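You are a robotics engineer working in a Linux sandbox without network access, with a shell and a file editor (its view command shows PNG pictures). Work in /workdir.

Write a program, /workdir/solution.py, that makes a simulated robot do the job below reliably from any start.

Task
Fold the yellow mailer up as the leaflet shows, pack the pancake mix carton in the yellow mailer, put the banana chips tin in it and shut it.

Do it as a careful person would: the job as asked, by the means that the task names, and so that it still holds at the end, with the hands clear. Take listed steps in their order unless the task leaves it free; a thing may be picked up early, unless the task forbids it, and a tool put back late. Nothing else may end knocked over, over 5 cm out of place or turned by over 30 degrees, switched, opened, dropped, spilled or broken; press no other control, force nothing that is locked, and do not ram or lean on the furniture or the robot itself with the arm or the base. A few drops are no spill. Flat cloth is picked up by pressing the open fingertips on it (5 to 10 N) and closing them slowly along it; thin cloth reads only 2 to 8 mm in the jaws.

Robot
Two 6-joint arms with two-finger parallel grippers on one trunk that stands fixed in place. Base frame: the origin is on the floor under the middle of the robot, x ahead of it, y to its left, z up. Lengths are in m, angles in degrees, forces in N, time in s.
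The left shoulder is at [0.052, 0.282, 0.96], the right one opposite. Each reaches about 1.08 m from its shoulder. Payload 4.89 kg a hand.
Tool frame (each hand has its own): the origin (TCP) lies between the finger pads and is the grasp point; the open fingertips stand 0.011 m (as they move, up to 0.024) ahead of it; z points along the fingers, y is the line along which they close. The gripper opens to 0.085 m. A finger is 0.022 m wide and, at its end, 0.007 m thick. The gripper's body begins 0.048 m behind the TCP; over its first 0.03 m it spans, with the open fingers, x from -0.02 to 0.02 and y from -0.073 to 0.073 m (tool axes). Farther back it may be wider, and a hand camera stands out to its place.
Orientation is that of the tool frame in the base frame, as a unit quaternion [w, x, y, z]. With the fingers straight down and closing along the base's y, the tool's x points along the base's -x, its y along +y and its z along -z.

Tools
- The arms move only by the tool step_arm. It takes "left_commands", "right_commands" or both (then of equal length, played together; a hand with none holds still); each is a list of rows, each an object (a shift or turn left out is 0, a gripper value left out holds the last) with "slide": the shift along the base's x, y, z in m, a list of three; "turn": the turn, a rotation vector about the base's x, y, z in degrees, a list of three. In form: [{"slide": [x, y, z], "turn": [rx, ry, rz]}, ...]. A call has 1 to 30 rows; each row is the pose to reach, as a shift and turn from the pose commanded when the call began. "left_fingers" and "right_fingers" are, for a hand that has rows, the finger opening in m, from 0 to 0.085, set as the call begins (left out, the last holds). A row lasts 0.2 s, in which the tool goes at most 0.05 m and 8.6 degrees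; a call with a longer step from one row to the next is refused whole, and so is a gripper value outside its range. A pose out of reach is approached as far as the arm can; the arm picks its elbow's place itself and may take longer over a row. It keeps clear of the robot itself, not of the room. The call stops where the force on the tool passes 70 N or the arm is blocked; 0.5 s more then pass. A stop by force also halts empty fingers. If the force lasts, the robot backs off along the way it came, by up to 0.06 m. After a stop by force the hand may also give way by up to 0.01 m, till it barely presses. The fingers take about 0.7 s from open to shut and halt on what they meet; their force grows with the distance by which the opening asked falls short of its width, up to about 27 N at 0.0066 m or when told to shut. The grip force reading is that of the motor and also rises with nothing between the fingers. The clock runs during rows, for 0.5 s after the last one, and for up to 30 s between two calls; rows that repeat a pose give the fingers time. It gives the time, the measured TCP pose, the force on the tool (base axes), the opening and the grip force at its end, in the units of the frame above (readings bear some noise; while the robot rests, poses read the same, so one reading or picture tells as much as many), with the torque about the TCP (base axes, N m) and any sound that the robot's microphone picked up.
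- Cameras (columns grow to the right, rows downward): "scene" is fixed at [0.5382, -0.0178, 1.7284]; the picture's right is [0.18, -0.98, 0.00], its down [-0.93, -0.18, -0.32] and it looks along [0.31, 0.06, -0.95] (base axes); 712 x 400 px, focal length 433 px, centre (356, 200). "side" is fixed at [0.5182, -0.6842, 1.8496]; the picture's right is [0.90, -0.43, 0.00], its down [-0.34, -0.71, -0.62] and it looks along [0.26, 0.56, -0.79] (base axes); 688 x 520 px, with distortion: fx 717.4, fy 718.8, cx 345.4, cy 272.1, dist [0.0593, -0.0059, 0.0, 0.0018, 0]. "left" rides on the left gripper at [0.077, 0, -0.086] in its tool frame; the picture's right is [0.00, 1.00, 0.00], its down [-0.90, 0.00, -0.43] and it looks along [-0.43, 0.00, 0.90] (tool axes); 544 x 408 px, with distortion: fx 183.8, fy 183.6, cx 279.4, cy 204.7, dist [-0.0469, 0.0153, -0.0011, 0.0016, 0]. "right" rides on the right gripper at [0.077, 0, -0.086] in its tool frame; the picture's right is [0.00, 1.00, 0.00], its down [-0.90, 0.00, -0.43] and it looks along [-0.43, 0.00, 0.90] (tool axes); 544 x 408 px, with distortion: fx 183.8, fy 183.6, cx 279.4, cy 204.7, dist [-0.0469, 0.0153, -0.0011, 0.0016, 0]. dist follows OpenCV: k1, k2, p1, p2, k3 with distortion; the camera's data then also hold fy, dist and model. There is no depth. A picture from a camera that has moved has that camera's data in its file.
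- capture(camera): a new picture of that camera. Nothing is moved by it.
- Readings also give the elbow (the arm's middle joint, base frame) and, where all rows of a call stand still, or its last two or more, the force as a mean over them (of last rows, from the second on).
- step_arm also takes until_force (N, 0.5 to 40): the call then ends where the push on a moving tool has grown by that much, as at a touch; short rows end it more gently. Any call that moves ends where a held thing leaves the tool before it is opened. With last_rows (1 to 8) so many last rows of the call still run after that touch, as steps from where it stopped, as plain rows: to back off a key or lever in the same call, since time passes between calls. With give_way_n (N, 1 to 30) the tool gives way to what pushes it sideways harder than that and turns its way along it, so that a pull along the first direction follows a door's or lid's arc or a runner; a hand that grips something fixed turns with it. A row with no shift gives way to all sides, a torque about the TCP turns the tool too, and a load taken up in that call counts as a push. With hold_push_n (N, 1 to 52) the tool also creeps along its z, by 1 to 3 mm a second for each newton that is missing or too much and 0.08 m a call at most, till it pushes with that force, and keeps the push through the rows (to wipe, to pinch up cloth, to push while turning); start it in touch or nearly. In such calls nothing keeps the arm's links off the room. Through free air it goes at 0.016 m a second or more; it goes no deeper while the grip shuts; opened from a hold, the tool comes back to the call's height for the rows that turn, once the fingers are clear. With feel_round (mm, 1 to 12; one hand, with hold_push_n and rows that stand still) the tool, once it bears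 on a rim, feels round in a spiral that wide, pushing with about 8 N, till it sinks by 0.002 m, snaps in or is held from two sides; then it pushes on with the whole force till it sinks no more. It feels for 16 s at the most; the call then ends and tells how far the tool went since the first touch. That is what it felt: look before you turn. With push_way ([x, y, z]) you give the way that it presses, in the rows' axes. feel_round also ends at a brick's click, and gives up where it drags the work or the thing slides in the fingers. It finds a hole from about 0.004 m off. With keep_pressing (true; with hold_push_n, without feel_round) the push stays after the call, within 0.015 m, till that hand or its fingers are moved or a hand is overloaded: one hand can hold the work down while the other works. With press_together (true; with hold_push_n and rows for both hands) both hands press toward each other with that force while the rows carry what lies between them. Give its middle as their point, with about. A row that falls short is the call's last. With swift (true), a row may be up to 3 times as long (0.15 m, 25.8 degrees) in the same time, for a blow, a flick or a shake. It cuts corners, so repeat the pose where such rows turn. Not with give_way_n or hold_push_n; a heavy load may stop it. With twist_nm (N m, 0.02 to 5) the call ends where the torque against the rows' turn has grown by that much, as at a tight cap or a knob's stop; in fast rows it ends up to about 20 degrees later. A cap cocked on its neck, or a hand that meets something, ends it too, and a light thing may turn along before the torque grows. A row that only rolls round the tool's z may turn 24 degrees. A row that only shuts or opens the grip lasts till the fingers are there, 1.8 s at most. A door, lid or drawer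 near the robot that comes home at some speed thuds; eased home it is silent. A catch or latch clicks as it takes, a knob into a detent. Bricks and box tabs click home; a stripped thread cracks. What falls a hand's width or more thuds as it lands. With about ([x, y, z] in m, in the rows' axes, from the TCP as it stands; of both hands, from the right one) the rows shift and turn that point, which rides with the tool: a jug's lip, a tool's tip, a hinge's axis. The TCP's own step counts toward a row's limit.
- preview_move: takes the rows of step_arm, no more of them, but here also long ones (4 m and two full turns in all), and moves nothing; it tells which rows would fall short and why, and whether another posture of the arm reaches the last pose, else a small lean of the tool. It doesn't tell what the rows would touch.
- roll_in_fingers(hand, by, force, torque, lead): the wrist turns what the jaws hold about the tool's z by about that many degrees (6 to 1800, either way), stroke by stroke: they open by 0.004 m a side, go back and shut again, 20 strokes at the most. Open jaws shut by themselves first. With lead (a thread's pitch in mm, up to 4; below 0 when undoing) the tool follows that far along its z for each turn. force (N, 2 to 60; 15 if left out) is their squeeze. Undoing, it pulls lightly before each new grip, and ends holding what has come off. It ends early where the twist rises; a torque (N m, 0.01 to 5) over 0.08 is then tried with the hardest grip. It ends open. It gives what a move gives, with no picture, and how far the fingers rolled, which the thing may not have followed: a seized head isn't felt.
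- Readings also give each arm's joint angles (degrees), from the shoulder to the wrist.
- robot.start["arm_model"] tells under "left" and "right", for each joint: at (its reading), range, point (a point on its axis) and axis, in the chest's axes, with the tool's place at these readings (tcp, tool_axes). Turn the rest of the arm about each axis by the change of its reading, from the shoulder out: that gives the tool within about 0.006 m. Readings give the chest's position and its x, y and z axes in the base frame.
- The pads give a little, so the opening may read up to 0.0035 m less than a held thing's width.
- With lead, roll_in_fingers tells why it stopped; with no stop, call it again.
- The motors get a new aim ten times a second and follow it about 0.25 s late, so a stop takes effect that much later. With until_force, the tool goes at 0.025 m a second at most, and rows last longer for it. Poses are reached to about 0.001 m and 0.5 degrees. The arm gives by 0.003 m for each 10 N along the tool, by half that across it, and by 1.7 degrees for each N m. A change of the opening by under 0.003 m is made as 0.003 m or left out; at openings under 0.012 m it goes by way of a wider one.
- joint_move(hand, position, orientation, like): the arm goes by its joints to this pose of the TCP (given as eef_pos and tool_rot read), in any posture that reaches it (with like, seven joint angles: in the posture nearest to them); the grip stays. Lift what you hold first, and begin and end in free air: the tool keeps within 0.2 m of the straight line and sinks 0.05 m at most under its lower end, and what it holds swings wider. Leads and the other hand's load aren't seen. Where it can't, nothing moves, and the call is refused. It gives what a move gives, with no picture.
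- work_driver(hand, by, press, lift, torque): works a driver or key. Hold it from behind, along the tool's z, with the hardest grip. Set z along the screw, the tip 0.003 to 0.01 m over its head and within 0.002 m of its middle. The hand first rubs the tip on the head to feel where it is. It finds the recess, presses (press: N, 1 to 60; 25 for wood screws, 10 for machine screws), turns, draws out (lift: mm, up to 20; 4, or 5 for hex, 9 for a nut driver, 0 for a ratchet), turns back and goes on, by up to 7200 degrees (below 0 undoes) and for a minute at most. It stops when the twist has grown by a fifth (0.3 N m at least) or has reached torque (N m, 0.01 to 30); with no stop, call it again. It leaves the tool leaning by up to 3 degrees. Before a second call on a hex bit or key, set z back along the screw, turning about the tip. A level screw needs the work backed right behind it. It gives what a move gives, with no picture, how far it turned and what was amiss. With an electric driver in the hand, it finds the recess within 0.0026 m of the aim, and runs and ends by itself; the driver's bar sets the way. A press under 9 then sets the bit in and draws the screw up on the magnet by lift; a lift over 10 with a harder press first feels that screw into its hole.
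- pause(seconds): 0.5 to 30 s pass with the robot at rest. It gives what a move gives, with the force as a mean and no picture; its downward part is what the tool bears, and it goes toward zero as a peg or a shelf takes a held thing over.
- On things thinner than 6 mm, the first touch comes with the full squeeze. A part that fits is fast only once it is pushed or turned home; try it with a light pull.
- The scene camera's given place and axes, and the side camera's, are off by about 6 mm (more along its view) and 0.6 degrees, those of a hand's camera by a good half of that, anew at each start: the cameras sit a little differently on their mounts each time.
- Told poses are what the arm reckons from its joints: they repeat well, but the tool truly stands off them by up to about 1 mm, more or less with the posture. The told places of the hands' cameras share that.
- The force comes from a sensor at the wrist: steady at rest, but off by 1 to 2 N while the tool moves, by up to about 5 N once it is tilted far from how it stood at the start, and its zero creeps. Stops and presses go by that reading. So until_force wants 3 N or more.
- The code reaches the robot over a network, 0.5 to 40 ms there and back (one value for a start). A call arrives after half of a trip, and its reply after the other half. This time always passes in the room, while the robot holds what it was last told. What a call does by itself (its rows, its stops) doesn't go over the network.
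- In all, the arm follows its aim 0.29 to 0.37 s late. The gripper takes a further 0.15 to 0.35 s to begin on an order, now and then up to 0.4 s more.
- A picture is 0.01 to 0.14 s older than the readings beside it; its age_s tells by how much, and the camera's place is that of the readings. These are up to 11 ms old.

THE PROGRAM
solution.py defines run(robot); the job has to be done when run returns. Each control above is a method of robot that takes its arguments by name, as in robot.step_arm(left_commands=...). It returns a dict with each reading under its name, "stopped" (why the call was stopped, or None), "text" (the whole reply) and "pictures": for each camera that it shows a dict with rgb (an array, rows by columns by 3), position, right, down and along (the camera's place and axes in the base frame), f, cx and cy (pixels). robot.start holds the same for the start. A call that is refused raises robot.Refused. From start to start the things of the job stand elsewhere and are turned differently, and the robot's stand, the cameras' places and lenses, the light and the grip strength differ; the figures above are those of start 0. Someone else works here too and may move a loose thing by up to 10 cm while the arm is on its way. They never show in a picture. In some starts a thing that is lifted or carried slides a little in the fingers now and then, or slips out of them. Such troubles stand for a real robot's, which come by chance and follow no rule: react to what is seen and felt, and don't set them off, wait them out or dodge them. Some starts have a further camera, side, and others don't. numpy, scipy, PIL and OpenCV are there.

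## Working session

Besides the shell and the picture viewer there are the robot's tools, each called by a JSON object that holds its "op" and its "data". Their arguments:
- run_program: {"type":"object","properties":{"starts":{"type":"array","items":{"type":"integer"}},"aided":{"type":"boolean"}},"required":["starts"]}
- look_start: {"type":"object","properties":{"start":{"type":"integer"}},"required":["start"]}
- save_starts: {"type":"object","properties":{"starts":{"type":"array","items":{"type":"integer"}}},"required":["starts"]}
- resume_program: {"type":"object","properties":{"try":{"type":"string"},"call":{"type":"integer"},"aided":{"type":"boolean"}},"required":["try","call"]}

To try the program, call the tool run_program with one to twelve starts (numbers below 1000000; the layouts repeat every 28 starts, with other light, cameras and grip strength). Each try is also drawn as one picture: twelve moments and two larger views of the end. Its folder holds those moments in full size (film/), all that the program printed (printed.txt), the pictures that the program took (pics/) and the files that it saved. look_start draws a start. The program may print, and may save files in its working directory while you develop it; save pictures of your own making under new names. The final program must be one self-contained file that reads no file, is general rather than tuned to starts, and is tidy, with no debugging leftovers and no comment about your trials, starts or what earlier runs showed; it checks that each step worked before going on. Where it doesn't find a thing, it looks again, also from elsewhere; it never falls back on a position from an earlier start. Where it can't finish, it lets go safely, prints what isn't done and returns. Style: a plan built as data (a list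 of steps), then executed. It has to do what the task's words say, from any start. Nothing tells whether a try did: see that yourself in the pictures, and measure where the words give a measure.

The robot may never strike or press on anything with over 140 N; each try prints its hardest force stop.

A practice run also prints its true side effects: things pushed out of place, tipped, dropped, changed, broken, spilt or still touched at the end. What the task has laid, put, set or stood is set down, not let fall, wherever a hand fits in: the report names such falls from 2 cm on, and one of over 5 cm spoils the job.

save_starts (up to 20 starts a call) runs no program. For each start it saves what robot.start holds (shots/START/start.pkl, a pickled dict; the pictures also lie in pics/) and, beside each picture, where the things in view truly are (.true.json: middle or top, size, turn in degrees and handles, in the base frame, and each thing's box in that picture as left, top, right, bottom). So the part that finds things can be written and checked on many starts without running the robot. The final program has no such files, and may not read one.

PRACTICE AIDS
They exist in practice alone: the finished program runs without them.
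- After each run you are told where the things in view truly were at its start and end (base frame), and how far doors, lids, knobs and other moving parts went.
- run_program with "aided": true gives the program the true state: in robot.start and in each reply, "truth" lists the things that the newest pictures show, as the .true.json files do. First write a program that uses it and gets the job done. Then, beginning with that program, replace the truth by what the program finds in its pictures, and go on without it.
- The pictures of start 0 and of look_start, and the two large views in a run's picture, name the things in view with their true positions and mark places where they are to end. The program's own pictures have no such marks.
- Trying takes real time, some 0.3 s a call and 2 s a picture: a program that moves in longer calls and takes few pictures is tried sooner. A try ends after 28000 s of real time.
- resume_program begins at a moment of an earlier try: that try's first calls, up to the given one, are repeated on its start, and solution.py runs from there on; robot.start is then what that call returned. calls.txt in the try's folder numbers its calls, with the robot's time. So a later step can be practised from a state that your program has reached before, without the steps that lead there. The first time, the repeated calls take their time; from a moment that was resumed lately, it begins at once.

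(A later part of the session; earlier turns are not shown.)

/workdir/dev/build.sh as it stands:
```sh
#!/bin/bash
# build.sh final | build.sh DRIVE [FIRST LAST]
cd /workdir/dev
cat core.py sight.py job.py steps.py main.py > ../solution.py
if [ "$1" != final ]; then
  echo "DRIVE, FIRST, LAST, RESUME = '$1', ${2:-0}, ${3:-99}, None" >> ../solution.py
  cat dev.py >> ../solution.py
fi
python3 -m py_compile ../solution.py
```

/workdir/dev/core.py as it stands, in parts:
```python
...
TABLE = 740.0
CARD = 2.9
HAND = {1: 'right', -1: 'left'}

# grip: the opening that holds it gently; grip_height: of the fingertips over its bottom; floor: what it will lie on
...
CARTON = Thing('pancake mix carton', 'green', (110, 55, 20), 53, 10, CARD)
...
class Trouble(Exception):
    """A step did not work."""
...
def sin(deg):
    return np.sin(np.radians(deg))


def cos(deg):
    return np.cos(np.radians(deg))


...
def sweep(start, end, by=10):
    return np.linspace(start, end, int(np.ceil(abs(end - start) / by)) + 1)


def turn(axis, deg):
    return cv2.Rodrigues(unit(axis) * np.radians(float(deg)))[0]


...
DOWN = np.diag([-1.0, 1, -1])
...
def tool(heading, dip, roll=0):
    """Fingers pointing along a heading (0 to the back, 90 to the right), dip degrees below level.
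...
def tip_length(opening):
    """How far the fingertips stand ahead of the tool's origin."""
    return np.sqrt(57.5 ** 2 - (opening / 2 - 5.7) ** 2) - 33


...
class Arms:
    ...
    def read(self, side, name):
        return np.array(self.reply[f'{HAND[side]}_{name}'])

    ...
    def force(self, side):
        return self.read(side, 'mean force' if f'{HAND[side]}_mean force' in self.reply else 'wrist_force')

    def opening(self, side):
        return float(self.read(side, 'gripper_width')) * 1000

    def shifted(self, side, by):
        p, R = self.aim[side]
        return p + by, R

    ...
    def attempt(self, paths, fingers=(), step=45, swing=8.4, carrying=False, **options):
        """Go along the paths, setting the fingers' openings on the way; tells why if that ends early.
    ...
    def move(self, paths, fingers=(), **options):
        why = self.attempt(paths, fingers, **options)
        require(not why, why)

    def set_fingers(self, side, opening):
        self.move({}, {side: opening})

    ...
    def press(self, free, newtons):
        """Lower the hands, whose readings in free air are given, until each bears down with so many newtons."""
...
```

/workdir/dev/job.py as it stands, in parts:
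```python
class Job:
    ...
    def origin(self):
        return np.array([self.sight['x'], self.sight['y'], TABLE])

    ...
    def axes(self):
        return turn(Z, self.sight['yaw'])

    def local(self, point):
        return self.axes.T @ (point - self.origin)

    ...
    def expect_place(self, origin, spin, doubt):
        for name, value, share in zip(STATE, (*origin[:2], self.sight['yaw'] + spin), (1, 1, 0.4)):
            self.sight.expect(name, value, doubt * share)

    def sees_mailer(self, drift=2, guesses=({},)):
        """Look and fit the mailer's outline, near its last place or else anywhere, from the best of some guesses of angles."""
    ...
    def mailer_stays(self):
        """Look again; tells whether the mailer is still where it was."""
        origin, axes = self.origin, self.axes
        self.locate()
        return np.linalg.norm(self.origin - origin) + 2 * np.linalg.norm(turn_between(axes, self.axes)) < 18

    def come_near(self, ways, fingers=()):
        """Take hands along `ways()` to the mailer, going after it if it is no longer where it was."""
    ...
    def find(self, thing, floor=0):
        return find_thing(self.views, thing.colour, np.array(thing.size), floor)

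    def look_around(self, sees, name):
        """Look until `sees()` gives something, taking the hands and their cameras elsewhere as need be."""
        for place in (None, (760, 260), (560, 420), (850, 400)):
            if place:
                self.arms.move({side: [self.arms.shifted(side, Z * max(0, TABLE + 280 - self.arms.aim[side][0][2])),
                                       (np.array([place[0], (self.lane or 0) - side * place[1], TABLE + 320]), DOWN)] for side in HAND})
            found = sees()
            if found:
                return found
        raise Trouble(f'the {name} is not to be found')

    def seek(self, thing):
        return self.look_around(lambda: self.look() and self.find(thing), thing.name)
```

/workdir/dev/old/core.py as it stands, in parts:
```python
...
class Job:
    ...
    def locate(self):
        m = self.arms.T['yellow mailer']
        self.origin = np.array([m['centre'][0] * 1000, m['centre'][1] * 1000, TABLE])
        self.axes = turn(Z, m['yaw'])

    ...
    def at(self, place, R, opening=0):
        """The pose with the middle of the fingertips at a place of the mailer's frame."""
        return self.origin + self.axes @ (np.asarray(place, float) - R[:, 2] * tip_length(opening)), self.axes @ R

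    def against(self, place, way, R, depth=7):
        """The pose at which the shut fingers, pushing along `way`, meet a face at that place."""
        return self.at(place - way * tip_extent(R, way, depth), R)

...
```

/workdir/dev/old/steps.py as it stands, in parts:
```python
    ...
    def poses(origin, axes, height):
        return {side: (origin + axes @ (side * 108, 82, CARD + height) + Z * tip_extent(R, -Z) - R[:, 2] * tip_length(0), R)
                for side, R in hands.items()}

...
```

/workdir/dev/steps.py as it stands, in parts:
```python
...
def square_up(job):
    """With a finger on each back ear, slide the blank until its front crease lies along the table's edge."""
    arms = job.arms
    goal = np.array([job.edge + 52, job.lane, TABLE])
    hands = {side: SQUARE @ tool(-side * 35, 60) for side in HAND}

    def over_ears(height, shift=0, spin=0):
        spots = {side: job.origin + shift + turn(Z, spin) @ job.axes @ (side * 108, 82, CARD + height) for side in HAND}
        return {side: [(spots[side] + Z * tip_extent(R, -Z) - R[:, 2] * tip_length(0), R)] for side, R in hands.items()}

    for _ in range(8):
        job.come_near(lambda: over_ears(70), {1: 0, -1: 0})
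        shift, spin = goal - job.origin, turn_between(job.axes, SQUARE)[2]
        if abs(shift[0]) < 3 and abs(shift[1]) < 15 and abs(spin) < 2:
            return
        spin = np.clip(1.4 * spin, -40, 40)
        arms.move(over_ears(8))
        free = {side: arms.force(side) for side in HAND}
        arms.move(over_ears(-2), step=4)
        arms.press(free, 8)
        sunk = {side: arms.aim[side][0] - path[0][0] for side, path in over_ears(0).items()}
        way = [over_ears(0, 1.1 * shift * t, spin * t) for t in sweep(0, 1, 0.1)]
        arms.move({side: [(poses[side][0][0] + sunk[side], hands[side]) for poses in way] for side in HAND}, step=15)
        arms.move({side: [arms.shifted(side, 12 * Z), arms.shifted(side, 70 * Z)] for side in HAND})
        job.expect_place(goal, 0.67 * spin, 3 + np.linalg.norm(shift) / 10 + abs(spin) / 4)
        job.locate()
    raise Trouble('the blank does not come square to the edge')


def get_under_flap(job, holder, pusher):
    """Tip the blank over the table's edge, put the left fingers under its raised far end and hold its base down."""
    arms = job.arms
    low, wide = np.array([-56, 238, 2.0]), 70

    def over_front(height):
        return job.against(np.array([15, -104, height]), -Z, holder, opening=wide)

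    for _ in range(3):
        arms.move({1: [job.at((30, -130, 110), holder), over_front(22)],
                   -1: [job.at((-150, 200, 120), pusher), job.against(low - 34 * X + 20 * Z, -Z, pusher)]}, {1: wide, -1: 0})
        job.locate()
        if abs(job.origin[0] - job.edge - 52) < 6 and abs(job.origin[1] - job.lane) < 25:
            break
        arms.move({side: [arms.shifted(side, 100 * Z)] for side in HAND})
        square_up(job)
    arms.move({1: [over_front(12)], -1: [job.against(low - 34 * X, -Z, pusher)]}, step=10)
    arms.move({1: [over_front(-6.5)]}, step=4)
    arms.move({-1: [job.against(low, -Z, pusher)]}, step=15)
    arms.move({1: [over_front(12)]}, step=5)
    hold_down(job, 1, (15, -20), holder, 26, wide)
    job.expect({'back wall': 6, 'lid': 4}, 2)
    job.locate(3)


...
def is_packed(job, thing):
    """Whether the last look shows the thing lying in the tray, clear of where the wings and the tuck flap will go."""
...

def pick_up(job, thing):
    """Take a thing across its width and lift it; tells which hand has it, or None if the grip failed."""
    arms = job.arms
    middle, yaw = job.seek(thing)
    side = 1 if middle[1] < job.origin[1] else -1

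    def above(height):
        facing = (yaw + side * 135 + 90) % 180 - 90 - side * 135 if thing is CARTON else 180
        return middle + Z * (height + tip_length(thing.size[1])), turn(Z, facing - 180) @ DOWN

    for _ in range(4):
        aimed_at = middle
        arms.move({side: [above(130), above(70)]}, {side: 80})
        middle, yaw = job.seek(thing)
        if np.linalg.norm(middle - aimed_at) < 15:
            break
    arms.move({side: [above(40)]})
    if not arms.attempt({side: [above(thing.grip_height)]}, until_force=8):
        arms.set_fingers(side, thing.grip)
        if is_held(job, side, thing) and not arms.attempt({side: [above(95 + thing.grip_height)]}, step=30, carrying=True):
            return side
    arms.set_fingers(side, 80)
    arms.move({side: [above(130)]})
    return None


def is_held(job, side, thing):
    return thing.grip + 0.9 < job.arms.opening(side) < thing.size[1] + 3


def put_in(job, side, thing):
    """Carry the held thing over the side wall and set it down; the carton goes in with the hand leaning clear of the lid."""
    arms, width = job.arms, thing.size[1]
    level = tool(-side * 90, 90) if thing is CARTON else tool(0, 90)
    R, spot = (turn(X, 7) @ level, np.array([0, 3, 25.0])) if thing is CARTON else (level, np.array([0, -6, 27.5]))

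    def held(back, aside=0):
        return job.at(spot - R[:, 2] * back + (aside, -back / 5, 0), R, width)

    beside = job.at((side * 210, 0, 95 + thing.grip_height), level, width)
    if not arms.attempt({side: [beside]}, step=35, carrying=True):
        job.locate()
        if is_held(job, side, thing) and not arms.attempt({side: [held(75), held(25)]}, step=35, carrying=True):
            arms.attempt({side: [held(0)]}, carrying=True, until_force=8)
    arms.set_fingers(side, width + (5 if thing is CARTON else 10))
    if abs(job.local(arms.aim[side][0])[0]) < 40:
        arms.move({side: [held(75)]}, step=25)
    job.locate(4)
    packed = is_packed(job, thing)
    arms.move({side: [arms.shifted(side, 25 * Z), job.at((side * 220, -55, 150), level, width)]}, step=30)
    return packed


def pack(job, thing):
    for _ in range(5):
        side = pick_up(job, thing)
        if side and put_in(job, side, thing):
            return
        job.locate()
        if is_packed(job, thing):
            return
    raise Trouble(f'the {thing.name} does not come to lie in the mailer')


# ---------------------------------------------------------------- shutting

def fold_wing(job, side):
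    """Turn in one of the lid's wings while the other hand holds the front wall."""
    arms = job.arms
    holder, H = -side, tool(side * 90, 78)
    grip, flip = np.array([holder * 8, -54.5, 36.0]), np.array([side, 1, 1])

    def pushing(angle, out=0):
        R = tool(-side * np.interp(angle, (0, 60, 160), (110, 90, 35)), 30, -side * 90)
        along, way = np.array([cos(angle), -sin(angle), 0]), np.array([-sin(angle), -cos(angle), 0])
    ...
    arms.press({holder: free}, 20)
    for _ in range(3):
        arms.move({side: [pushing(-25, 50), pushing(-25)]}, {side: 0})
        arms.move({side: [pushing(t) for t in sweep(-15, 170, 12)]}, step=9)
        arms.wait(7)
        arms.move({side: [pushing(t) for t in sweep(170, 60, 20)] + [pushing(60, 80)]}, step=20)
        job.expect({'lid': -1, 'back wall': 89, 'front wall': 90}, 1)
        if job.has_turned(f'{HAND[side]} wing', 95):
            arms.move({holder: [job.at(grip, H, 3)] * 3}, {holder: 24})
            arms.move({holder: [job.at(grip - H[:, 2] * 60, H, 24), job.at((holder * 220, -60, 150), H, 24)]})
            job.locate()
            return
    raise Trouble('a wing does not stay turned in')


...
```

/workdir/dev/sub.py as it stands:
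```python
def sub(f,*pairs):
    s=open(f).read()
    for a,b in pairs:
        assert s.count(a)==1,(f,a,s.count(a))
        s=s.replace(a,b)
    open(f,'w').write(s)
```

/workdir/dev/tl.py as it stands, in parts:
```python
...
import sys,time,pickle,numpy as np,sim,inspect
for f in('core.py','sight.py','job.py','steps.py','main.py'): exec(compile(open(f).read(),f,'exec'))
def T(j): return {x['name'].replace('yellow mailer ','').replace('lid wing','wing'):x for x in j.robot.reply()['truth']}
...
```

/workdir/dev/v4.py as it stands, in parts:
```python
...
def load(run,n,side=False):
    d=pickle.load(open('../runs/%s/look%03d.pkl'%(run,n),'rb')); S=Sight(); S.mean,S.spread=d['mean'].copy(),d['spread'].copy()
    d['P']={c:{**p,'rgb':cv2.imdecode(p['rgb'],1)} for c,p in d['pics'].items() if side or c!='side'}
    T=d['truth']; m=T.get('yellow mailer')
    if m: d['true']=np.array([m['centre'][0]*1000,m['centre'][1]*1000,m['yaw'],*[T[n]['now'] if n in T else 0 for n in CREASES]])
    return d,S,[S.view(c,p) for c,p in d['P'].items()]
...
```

```bash
cd /workdir/dev; python3 - <<'E'
from sub import sub
s=open('steps.py').read()
def part(a,b): return s[s.index(a):s.index(b)]
sub('steps.py',
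(part("        sunk = {side: arms.aim","    raise Trouble('the blank does not come square"),
'''        if job.mailer_stays():
            sunk = {side: arms.aim[side][0] - path[0][0] for side, path in over_ears(0).items()}
            way = [over_ears(0, 1.1 * shift * t, spin * t) for t in sweep(0, 1, 0.1)]
            arms.move({side: [(poses[side][0][0] + sunk[side], hands[side]) for poses in way] for side in HAND}, step=15)
            job.expect_place(goal, 0.67 * spin, 3 + np.linalg.norm(shift) / 10 + abs(spin) / 4)
        arms.move({side: [arms.shifted(side, 12 * Z), arms.shifted(side, 70 * Z)] for side in HAND})
        job.locate()
'''),
(part("def pick_up(","def pack("),
'''def is_held(job, side, thing):
    return thing.grip + 0.9 < job.arms.opening(side) < thing.size[1] + 3


def pick_up(job, thing):
    """Take a thing across its width and lift it a little; tells which hand has it, or None if the grip failed."""
    arms = job.arms
    middle, yaw = job.seek(thing)
    side = 1 if middle[1] < job.origin[1] else -1

    def above(height):
        facing = (yaw + side * 135 + 90) % 180 - 90 - side * 135 if thing is CARTON else 180
        return middle + Z * (height + tip_length(thing.size[1])), turn(Z, facing - 180) @ DOWN

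    def is_there():
        job.look()
        found = job.find(thing)
        return not found or np.linalg.norm(found[0] - middle) < 10

    for _ in range(4):
        aimed_at = middle
        arms.move({side: [above(130), above(70)]}, {side: 80})
        middle, yaw = job.seek(thing)
        if np.linalg.norm(middle - aimed_at) < 15:
            break
    arms.move({side: [above(40)]})
    if is_there() and not arms.attempt({side: [above(thing.grip_height)]}, until_force=8) and is_there():
        arms.set_fingers(side, thing.grip)
        if is_held(job, side, thing) and not arms.attempt({side: [above(CARRY + thing.grip_height)]}, step=20, carrying=True):
            return side
    arms.set_fingers(side, 80)
    arms.move({side: [above(130)]})
    return None


def put_in(job, side, thing):
    """Carry the held thing over the side wall and set it down; if something is in the way, set it down beside the tray.

    The carton goes in with the hand leaning clear of the lid.
    """
    arms, width = job.arms, thing.size[1]
    level = tool(-side * 90, 90) if thing is CARTON else tool(0, 90)
    R, spot = (turn(X, 7) @ level, np.array([0, 3, 25.0])) if thing is CARTON else (level, np.array([0, -6, 27.5]))

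    def beside(height):
        return job.at((side * 210, 0, height + thing.grip_height), level, width)

    def held(back):
        return job.at(spot - R[:, 2] * back - Y * back / 5, R, width)

    def carries(path, **options):
        return is_held(job, side, thing) and not arms.attempt({side: path}, step=35, carrying=True, **options)

    if carries([beside(CARRY)]):
        job.locate()
        in_hand, (grip, axes) = job.find(thing, CARRY), arms.aim[side]
        if in_hand:
            spot -= level[:, 0] * np.clip((in_hand[0] - grip) @ axes[:, 0], -20, 20)
        if carries([beside(90), held(75)]) and not carries([held(0)], until_force=8):
            if np.linalg.norm(arms.aim[side][0] - held(0)[0]) > 25 and carries([held(75), beside(90), beside(CARRY)]):
                carries([beside(0)], until_force=8)
    arms.set_fingers(side, width + (5 if thing is CARTON else 10))
    arms.move({side: [held(75) if abs(job.local(arms.aim[side][0])[0]) < 40 else arms.shifted(side, 70 * Z)]}, step=25)
    job.locate(4)
    packed = is_packed(job, thing)
    arms.move({side: [arms.shifted(side, 25 * Z), job.at((side * 220, -55, 150), level, width)]}, step=30)
    return packed


'''),
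(part("def fold_wing(","    for _ in range(3):\n        arms.move({side: [pushing(-25, 50)"),
'''def over_front_wall(job, side, out=0):
    """The pose for pinching the front wall, or so far back from it."""
    R = tool(-side * 90, 78)
    return job.at(np.array([side * 8, -54.5, 36]) - R[:, 2] * out, R, 3)


def hold_front_wall(job, side):
    arms = job.arms
    for _ in range(3):
        job.come_near(lambda: {side: [over_front_wall(job, side, 70)]}, {side: 24})
        if not arms.attempt({side: [over_front_wall(job, side)]}, until_force=12):
            free = arms.force(side)
            arms.set_fingers(side, 0)
            if 1 < arms.opening(side) < 6:
                arms.press({side: free}, 20)
                return
            arms.set_fingers(side, 24)
    raise Trouble('the front wall does not come between the fingers')


def fold_wing(job, side):
    """Turn in one of the lid's wings while the other hand holds the front wall."""
    arms = job.arms
    holder, flip = -side, np.array([side, 1, 1])

    def pushing(angle, out=0):
        R = tool(-side * np.interp(angle, (0, 60, 160), (110, 90, 35)), 30, -side * 90)
        along, way = np.array([cos(angle), -sin(angle), 0]), np.array([-sin(angle), -cos(angle), 0])
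        place = flip * (np.array([77, 56, 106]) + 39 * along - way * CARD / 2)
        return job.against(place - out * R[:, 2], flip * way, R)

    hold_front_wall(job, holder)
'''),
('''            arms.move({holder: [job.at(grip, H, 3)] * 3}, {holder: 24})
            arms.move({holder: [job.at(grip - H[:, 2] * 60, H, 24), job.at((holder * 220, -60, 150), H, 24)]})
''','''            arms.move({holder: [over_front_wall(job, holder)] * 3}, {holder: 24})
            arms.move({holder: [over_front_wall(job, holder, 60), job.at((holder * 220, -60, 150), tool(side * 90, 78), 24)]})
'''))
sub('core.py',("CARD = 2.9\n","CARD = 2.9\nCARRY = 30\n"))
E
python3 - <<'E'
import pickle,numpy as np
R=pickle.load(open('/workdir/runs/020_start2/replies.pkl','rb'))
for w,o in R:
    if o['stopped'] and w.startswith('pack'): print(w,o['time_s'],o['left_eef_pos'],o['text'][:700])
E
cat > v13.py <<'E'
"""displaced priors"""
from v4 import *
class J(Job):
    def __init__(s,run,n): s.d,s.sight,s.V=load(run,n)
    def look(s): s.views=s.V; return s.V
def tags(run): return [pickle.load(open(f,'rb'))['tag'] for f in sorted(glob.glob('../runs/%s/look*.pkl'%run))]
rng=np.random.default_rng(1)
for run in sys.argv[1:]:
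    T=tags(run); f=lambda t,k=0:[i+1 for i,x in enumerate(T) if x==t][k]
    for n in (f('square_up:11'),f('fold_back_wall:14'),f('fold_front_wall:12'),f('pack:3'),f('fold_wing:12'),f('hold_corner:4')):
        out=T[n-1]
        for dist in(12,22,40,90):
            j=J(run,n); a=rng.choice([0,np.pi/2,np.pi,-np.pi/2])+rng.normal()*.3; j.sight.mean[:3]+=(dist*np.cos(a),dist*np.sin(a),rng.uniform(-1,1)*dist/8); ok=j.sees_mailer(); e=j.sight.mean[:3]-j.d['true'][:3]; e[2]=(e[2]+180)%360-180
            out+=' | %d: %s %.2f'%(dist,e,j.sight.share)
        print(out,flush=True)
E
(python3 v13.py 020_start3 > a.txt &  python3 v13.py 020_start15 > b.txt; wait); cat a.txt b.txt
```

```text
pack:2 318.8 [0.7696, 0.3314, 0.8657] time_s: 318.8
left_eef_pos: [0.7696, 0.3314, 0.8657]
left_tool_rot: [0.004, 0.818, 0.576, 0.001]
left_wrist_force: [-0.2, 0.2, -0.7]
left_torque: [-0.05, -0.03, -0.01]
left_gripper_width: 0.0531
left_grip_force: 0.1
left_joint angles: [-3.8, 37.4, 0.0, 81.7, 119.5, 89.7, -113.5]
left_elbow: [0.318, 0.4298, 1.2981]
right_eef_pos: [0.6051, -0.1606, 0.915]
right_tool_rot: [0.002, 0.0, 1.0, 0.002]
right_wrist_force: [0.1, 0.5, 0.2]
right_torque: [-0.06, 0.04, 0.02]
right_gripper_width: 0.0304
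right_grip_force: 0.0
right_joint angles: [12.6, 20.8, 0.0, 100.0, 121.0, 89.8, 12.6]
right_elbow: [0.206, -0.38, 1.3569]
left joints allow a turn about the tool's z of: [60.0, -280.0]
chest position: [0.00
square_up:11 | 12: [0.2 0.4 0.3] 0.84 | 22: [-0.6  0.2  0.3] 0.84 | 40: [ 0.3 -0.2  0.3] 0.84 | 90: [ 0.3 -0.2  0.3] 0.84
fold_back_wall:14 | 12: [ 0.7 -2.9  0.2] 0.95 | 22: [ 0.5 -4.2  0.3] 0.94 | 40: [ 0.5 -1.4  0.2] 0.95 | 90: [ 0.5 -1.5  0.2] 0.95
fold_front_wall:12 | 12: [ 1.9 -0.4  0.8] 0.92 | 22: [ 1.7 -3.1  0.9] 0.86 | 40: [ 1.6 -0.4  0.7] 0.92 | 90: [ 1.6 -0.4  0.7] 0.92
pack:3 | 12: [-1.4  1.3 -0.7] 0.81 | 22: [-1.1  0.4 -0.7] 0.81 | 40: [-1.1  0.3 -0.7] 0.81 | 90: [-1.1  0.5 -0.7] 0.81
fold_wing:12 | 12: [-0.1  0.7 -0.7] 0.70 | 22: [-0.6  0.3 -1.1] 0.67 | 40: [-0.5  0.3 -1. ] 0.67 | 90: [-89.6  13.    7. ] 0.00
hold_corner:4 | 12: [ 2.   0.4 -0.1] 0.76 | 22: [0.8 0.2 0.4] 0.80 | 40: [0.8 0.2 0.4] 0.80 | 90: [0.8 0.2 0.4] 0.79
square_up:11 | 12: [-0.4 -0.6 -0.4] 0.76 | 22: [-1.4 -0.9 -0.4] 0.75 | 40: [-0.3 -1.3 -0.4] 0.76 | 90: [-0.3 -1.2 -0.4] 0.75
fold_back_wall:14 | 12: [-0.3 -3.1 -0.1] 0.94 | 22: [-0.6 -4.3  0. ] 0.92 | 40: [-0.4 -1.8 -0.2] 0.94 | 90: [-0.4 -1.7 -0.2] 0.95
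fold_front_wall:12 | 12: [ 1.4 -2.  -0.3] 0.92 | 22: [ 1.2 -4.1 -0.1] 0.90 | 40: [ 1.1 -2.  -0.3] 0.92 | 90: [ 1.1 -2.  -0.3] 0.92
pack:3 | 12: [-1.9 -0.2 -0.5] 0.87 | 22: [-1.7 -1.2 -0.5] 0.88 | 40: [-1.7 -1.2 -0.5] 0.87 | 90: [-1.7 -1.2 -0.5] 0.87
fold_wing:12 | 12: [ 0.8 -0.5 -0.4] 0.82 | 22: [-0.7 -1.1 -0.3] 0.76 | 40: [ 0.8 -0.9 -0.2] 0.83 | 90: [ 0.9 -0.9 -0.2] 0.84
hold_corner:4 | 12: [ 1.  -0.5  0.1] 0.85 | 22: [ 0.4 -0.8  0.2] 0.85 | 40: [ 0.4 -0.8  0.2] 0.85 | 90: [ 0.4 -0.8  0.2] 0.85
```

```bash
cd /workdir/dev; python3 - <<'E'
from sub import sub
sub('job.py',
('''        """Look again; tells whether the mailer is still where it was."""
        origin, axes = self.origin, self.axes
        self.locate()
''','''        """Look again, with both hands free; tells whether the mailer is still seen where it was."""
        origin, axes = self.origin, self.axes
        if not self.sees_mailer():
            self.look_around(self.sees_mailer, 'mailer')
            return False
'''),("(None, (760, 260), (560, 420), (850, 400))","(None, (640, 300), (540, 430), (850, 400))"))
E
timeout 500 python3 tl.py 652 40 2>&1 | cut -c1-150 | tail -10; ./build.sh sight
```

```text
pack the pancake mix carton t237  | arms 111 elbow 61  (412, 850, 908)
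pack the banana chips tin t252  | arms 133 elbow 53  (0,)
turn in the lid's right wing t280 fw=88 rlw=84 | arms 65 elbow 45  (134, 662, 944)
turn in the lid's left wing t309 rlw=80 llw=84 | arms 65 elbow 45  (410, 879, 934)
hold the mailer down t317  | arms 443 elbow 66  (381, 742, 916)
crease the tuck flap t334 tf=50 | arms 145 elbow 48  (170, 565, 735)
TROUBLE the lid does not stay shut
shut the lid t357 bw=90 l=78 tf=96 rlw=88 llw=88 | arms 124 elbow 42  (41, 619, 906)
TROUBLE the lid has come open
take the hands away t363  | arms 156 elbow 59  (0,)
```

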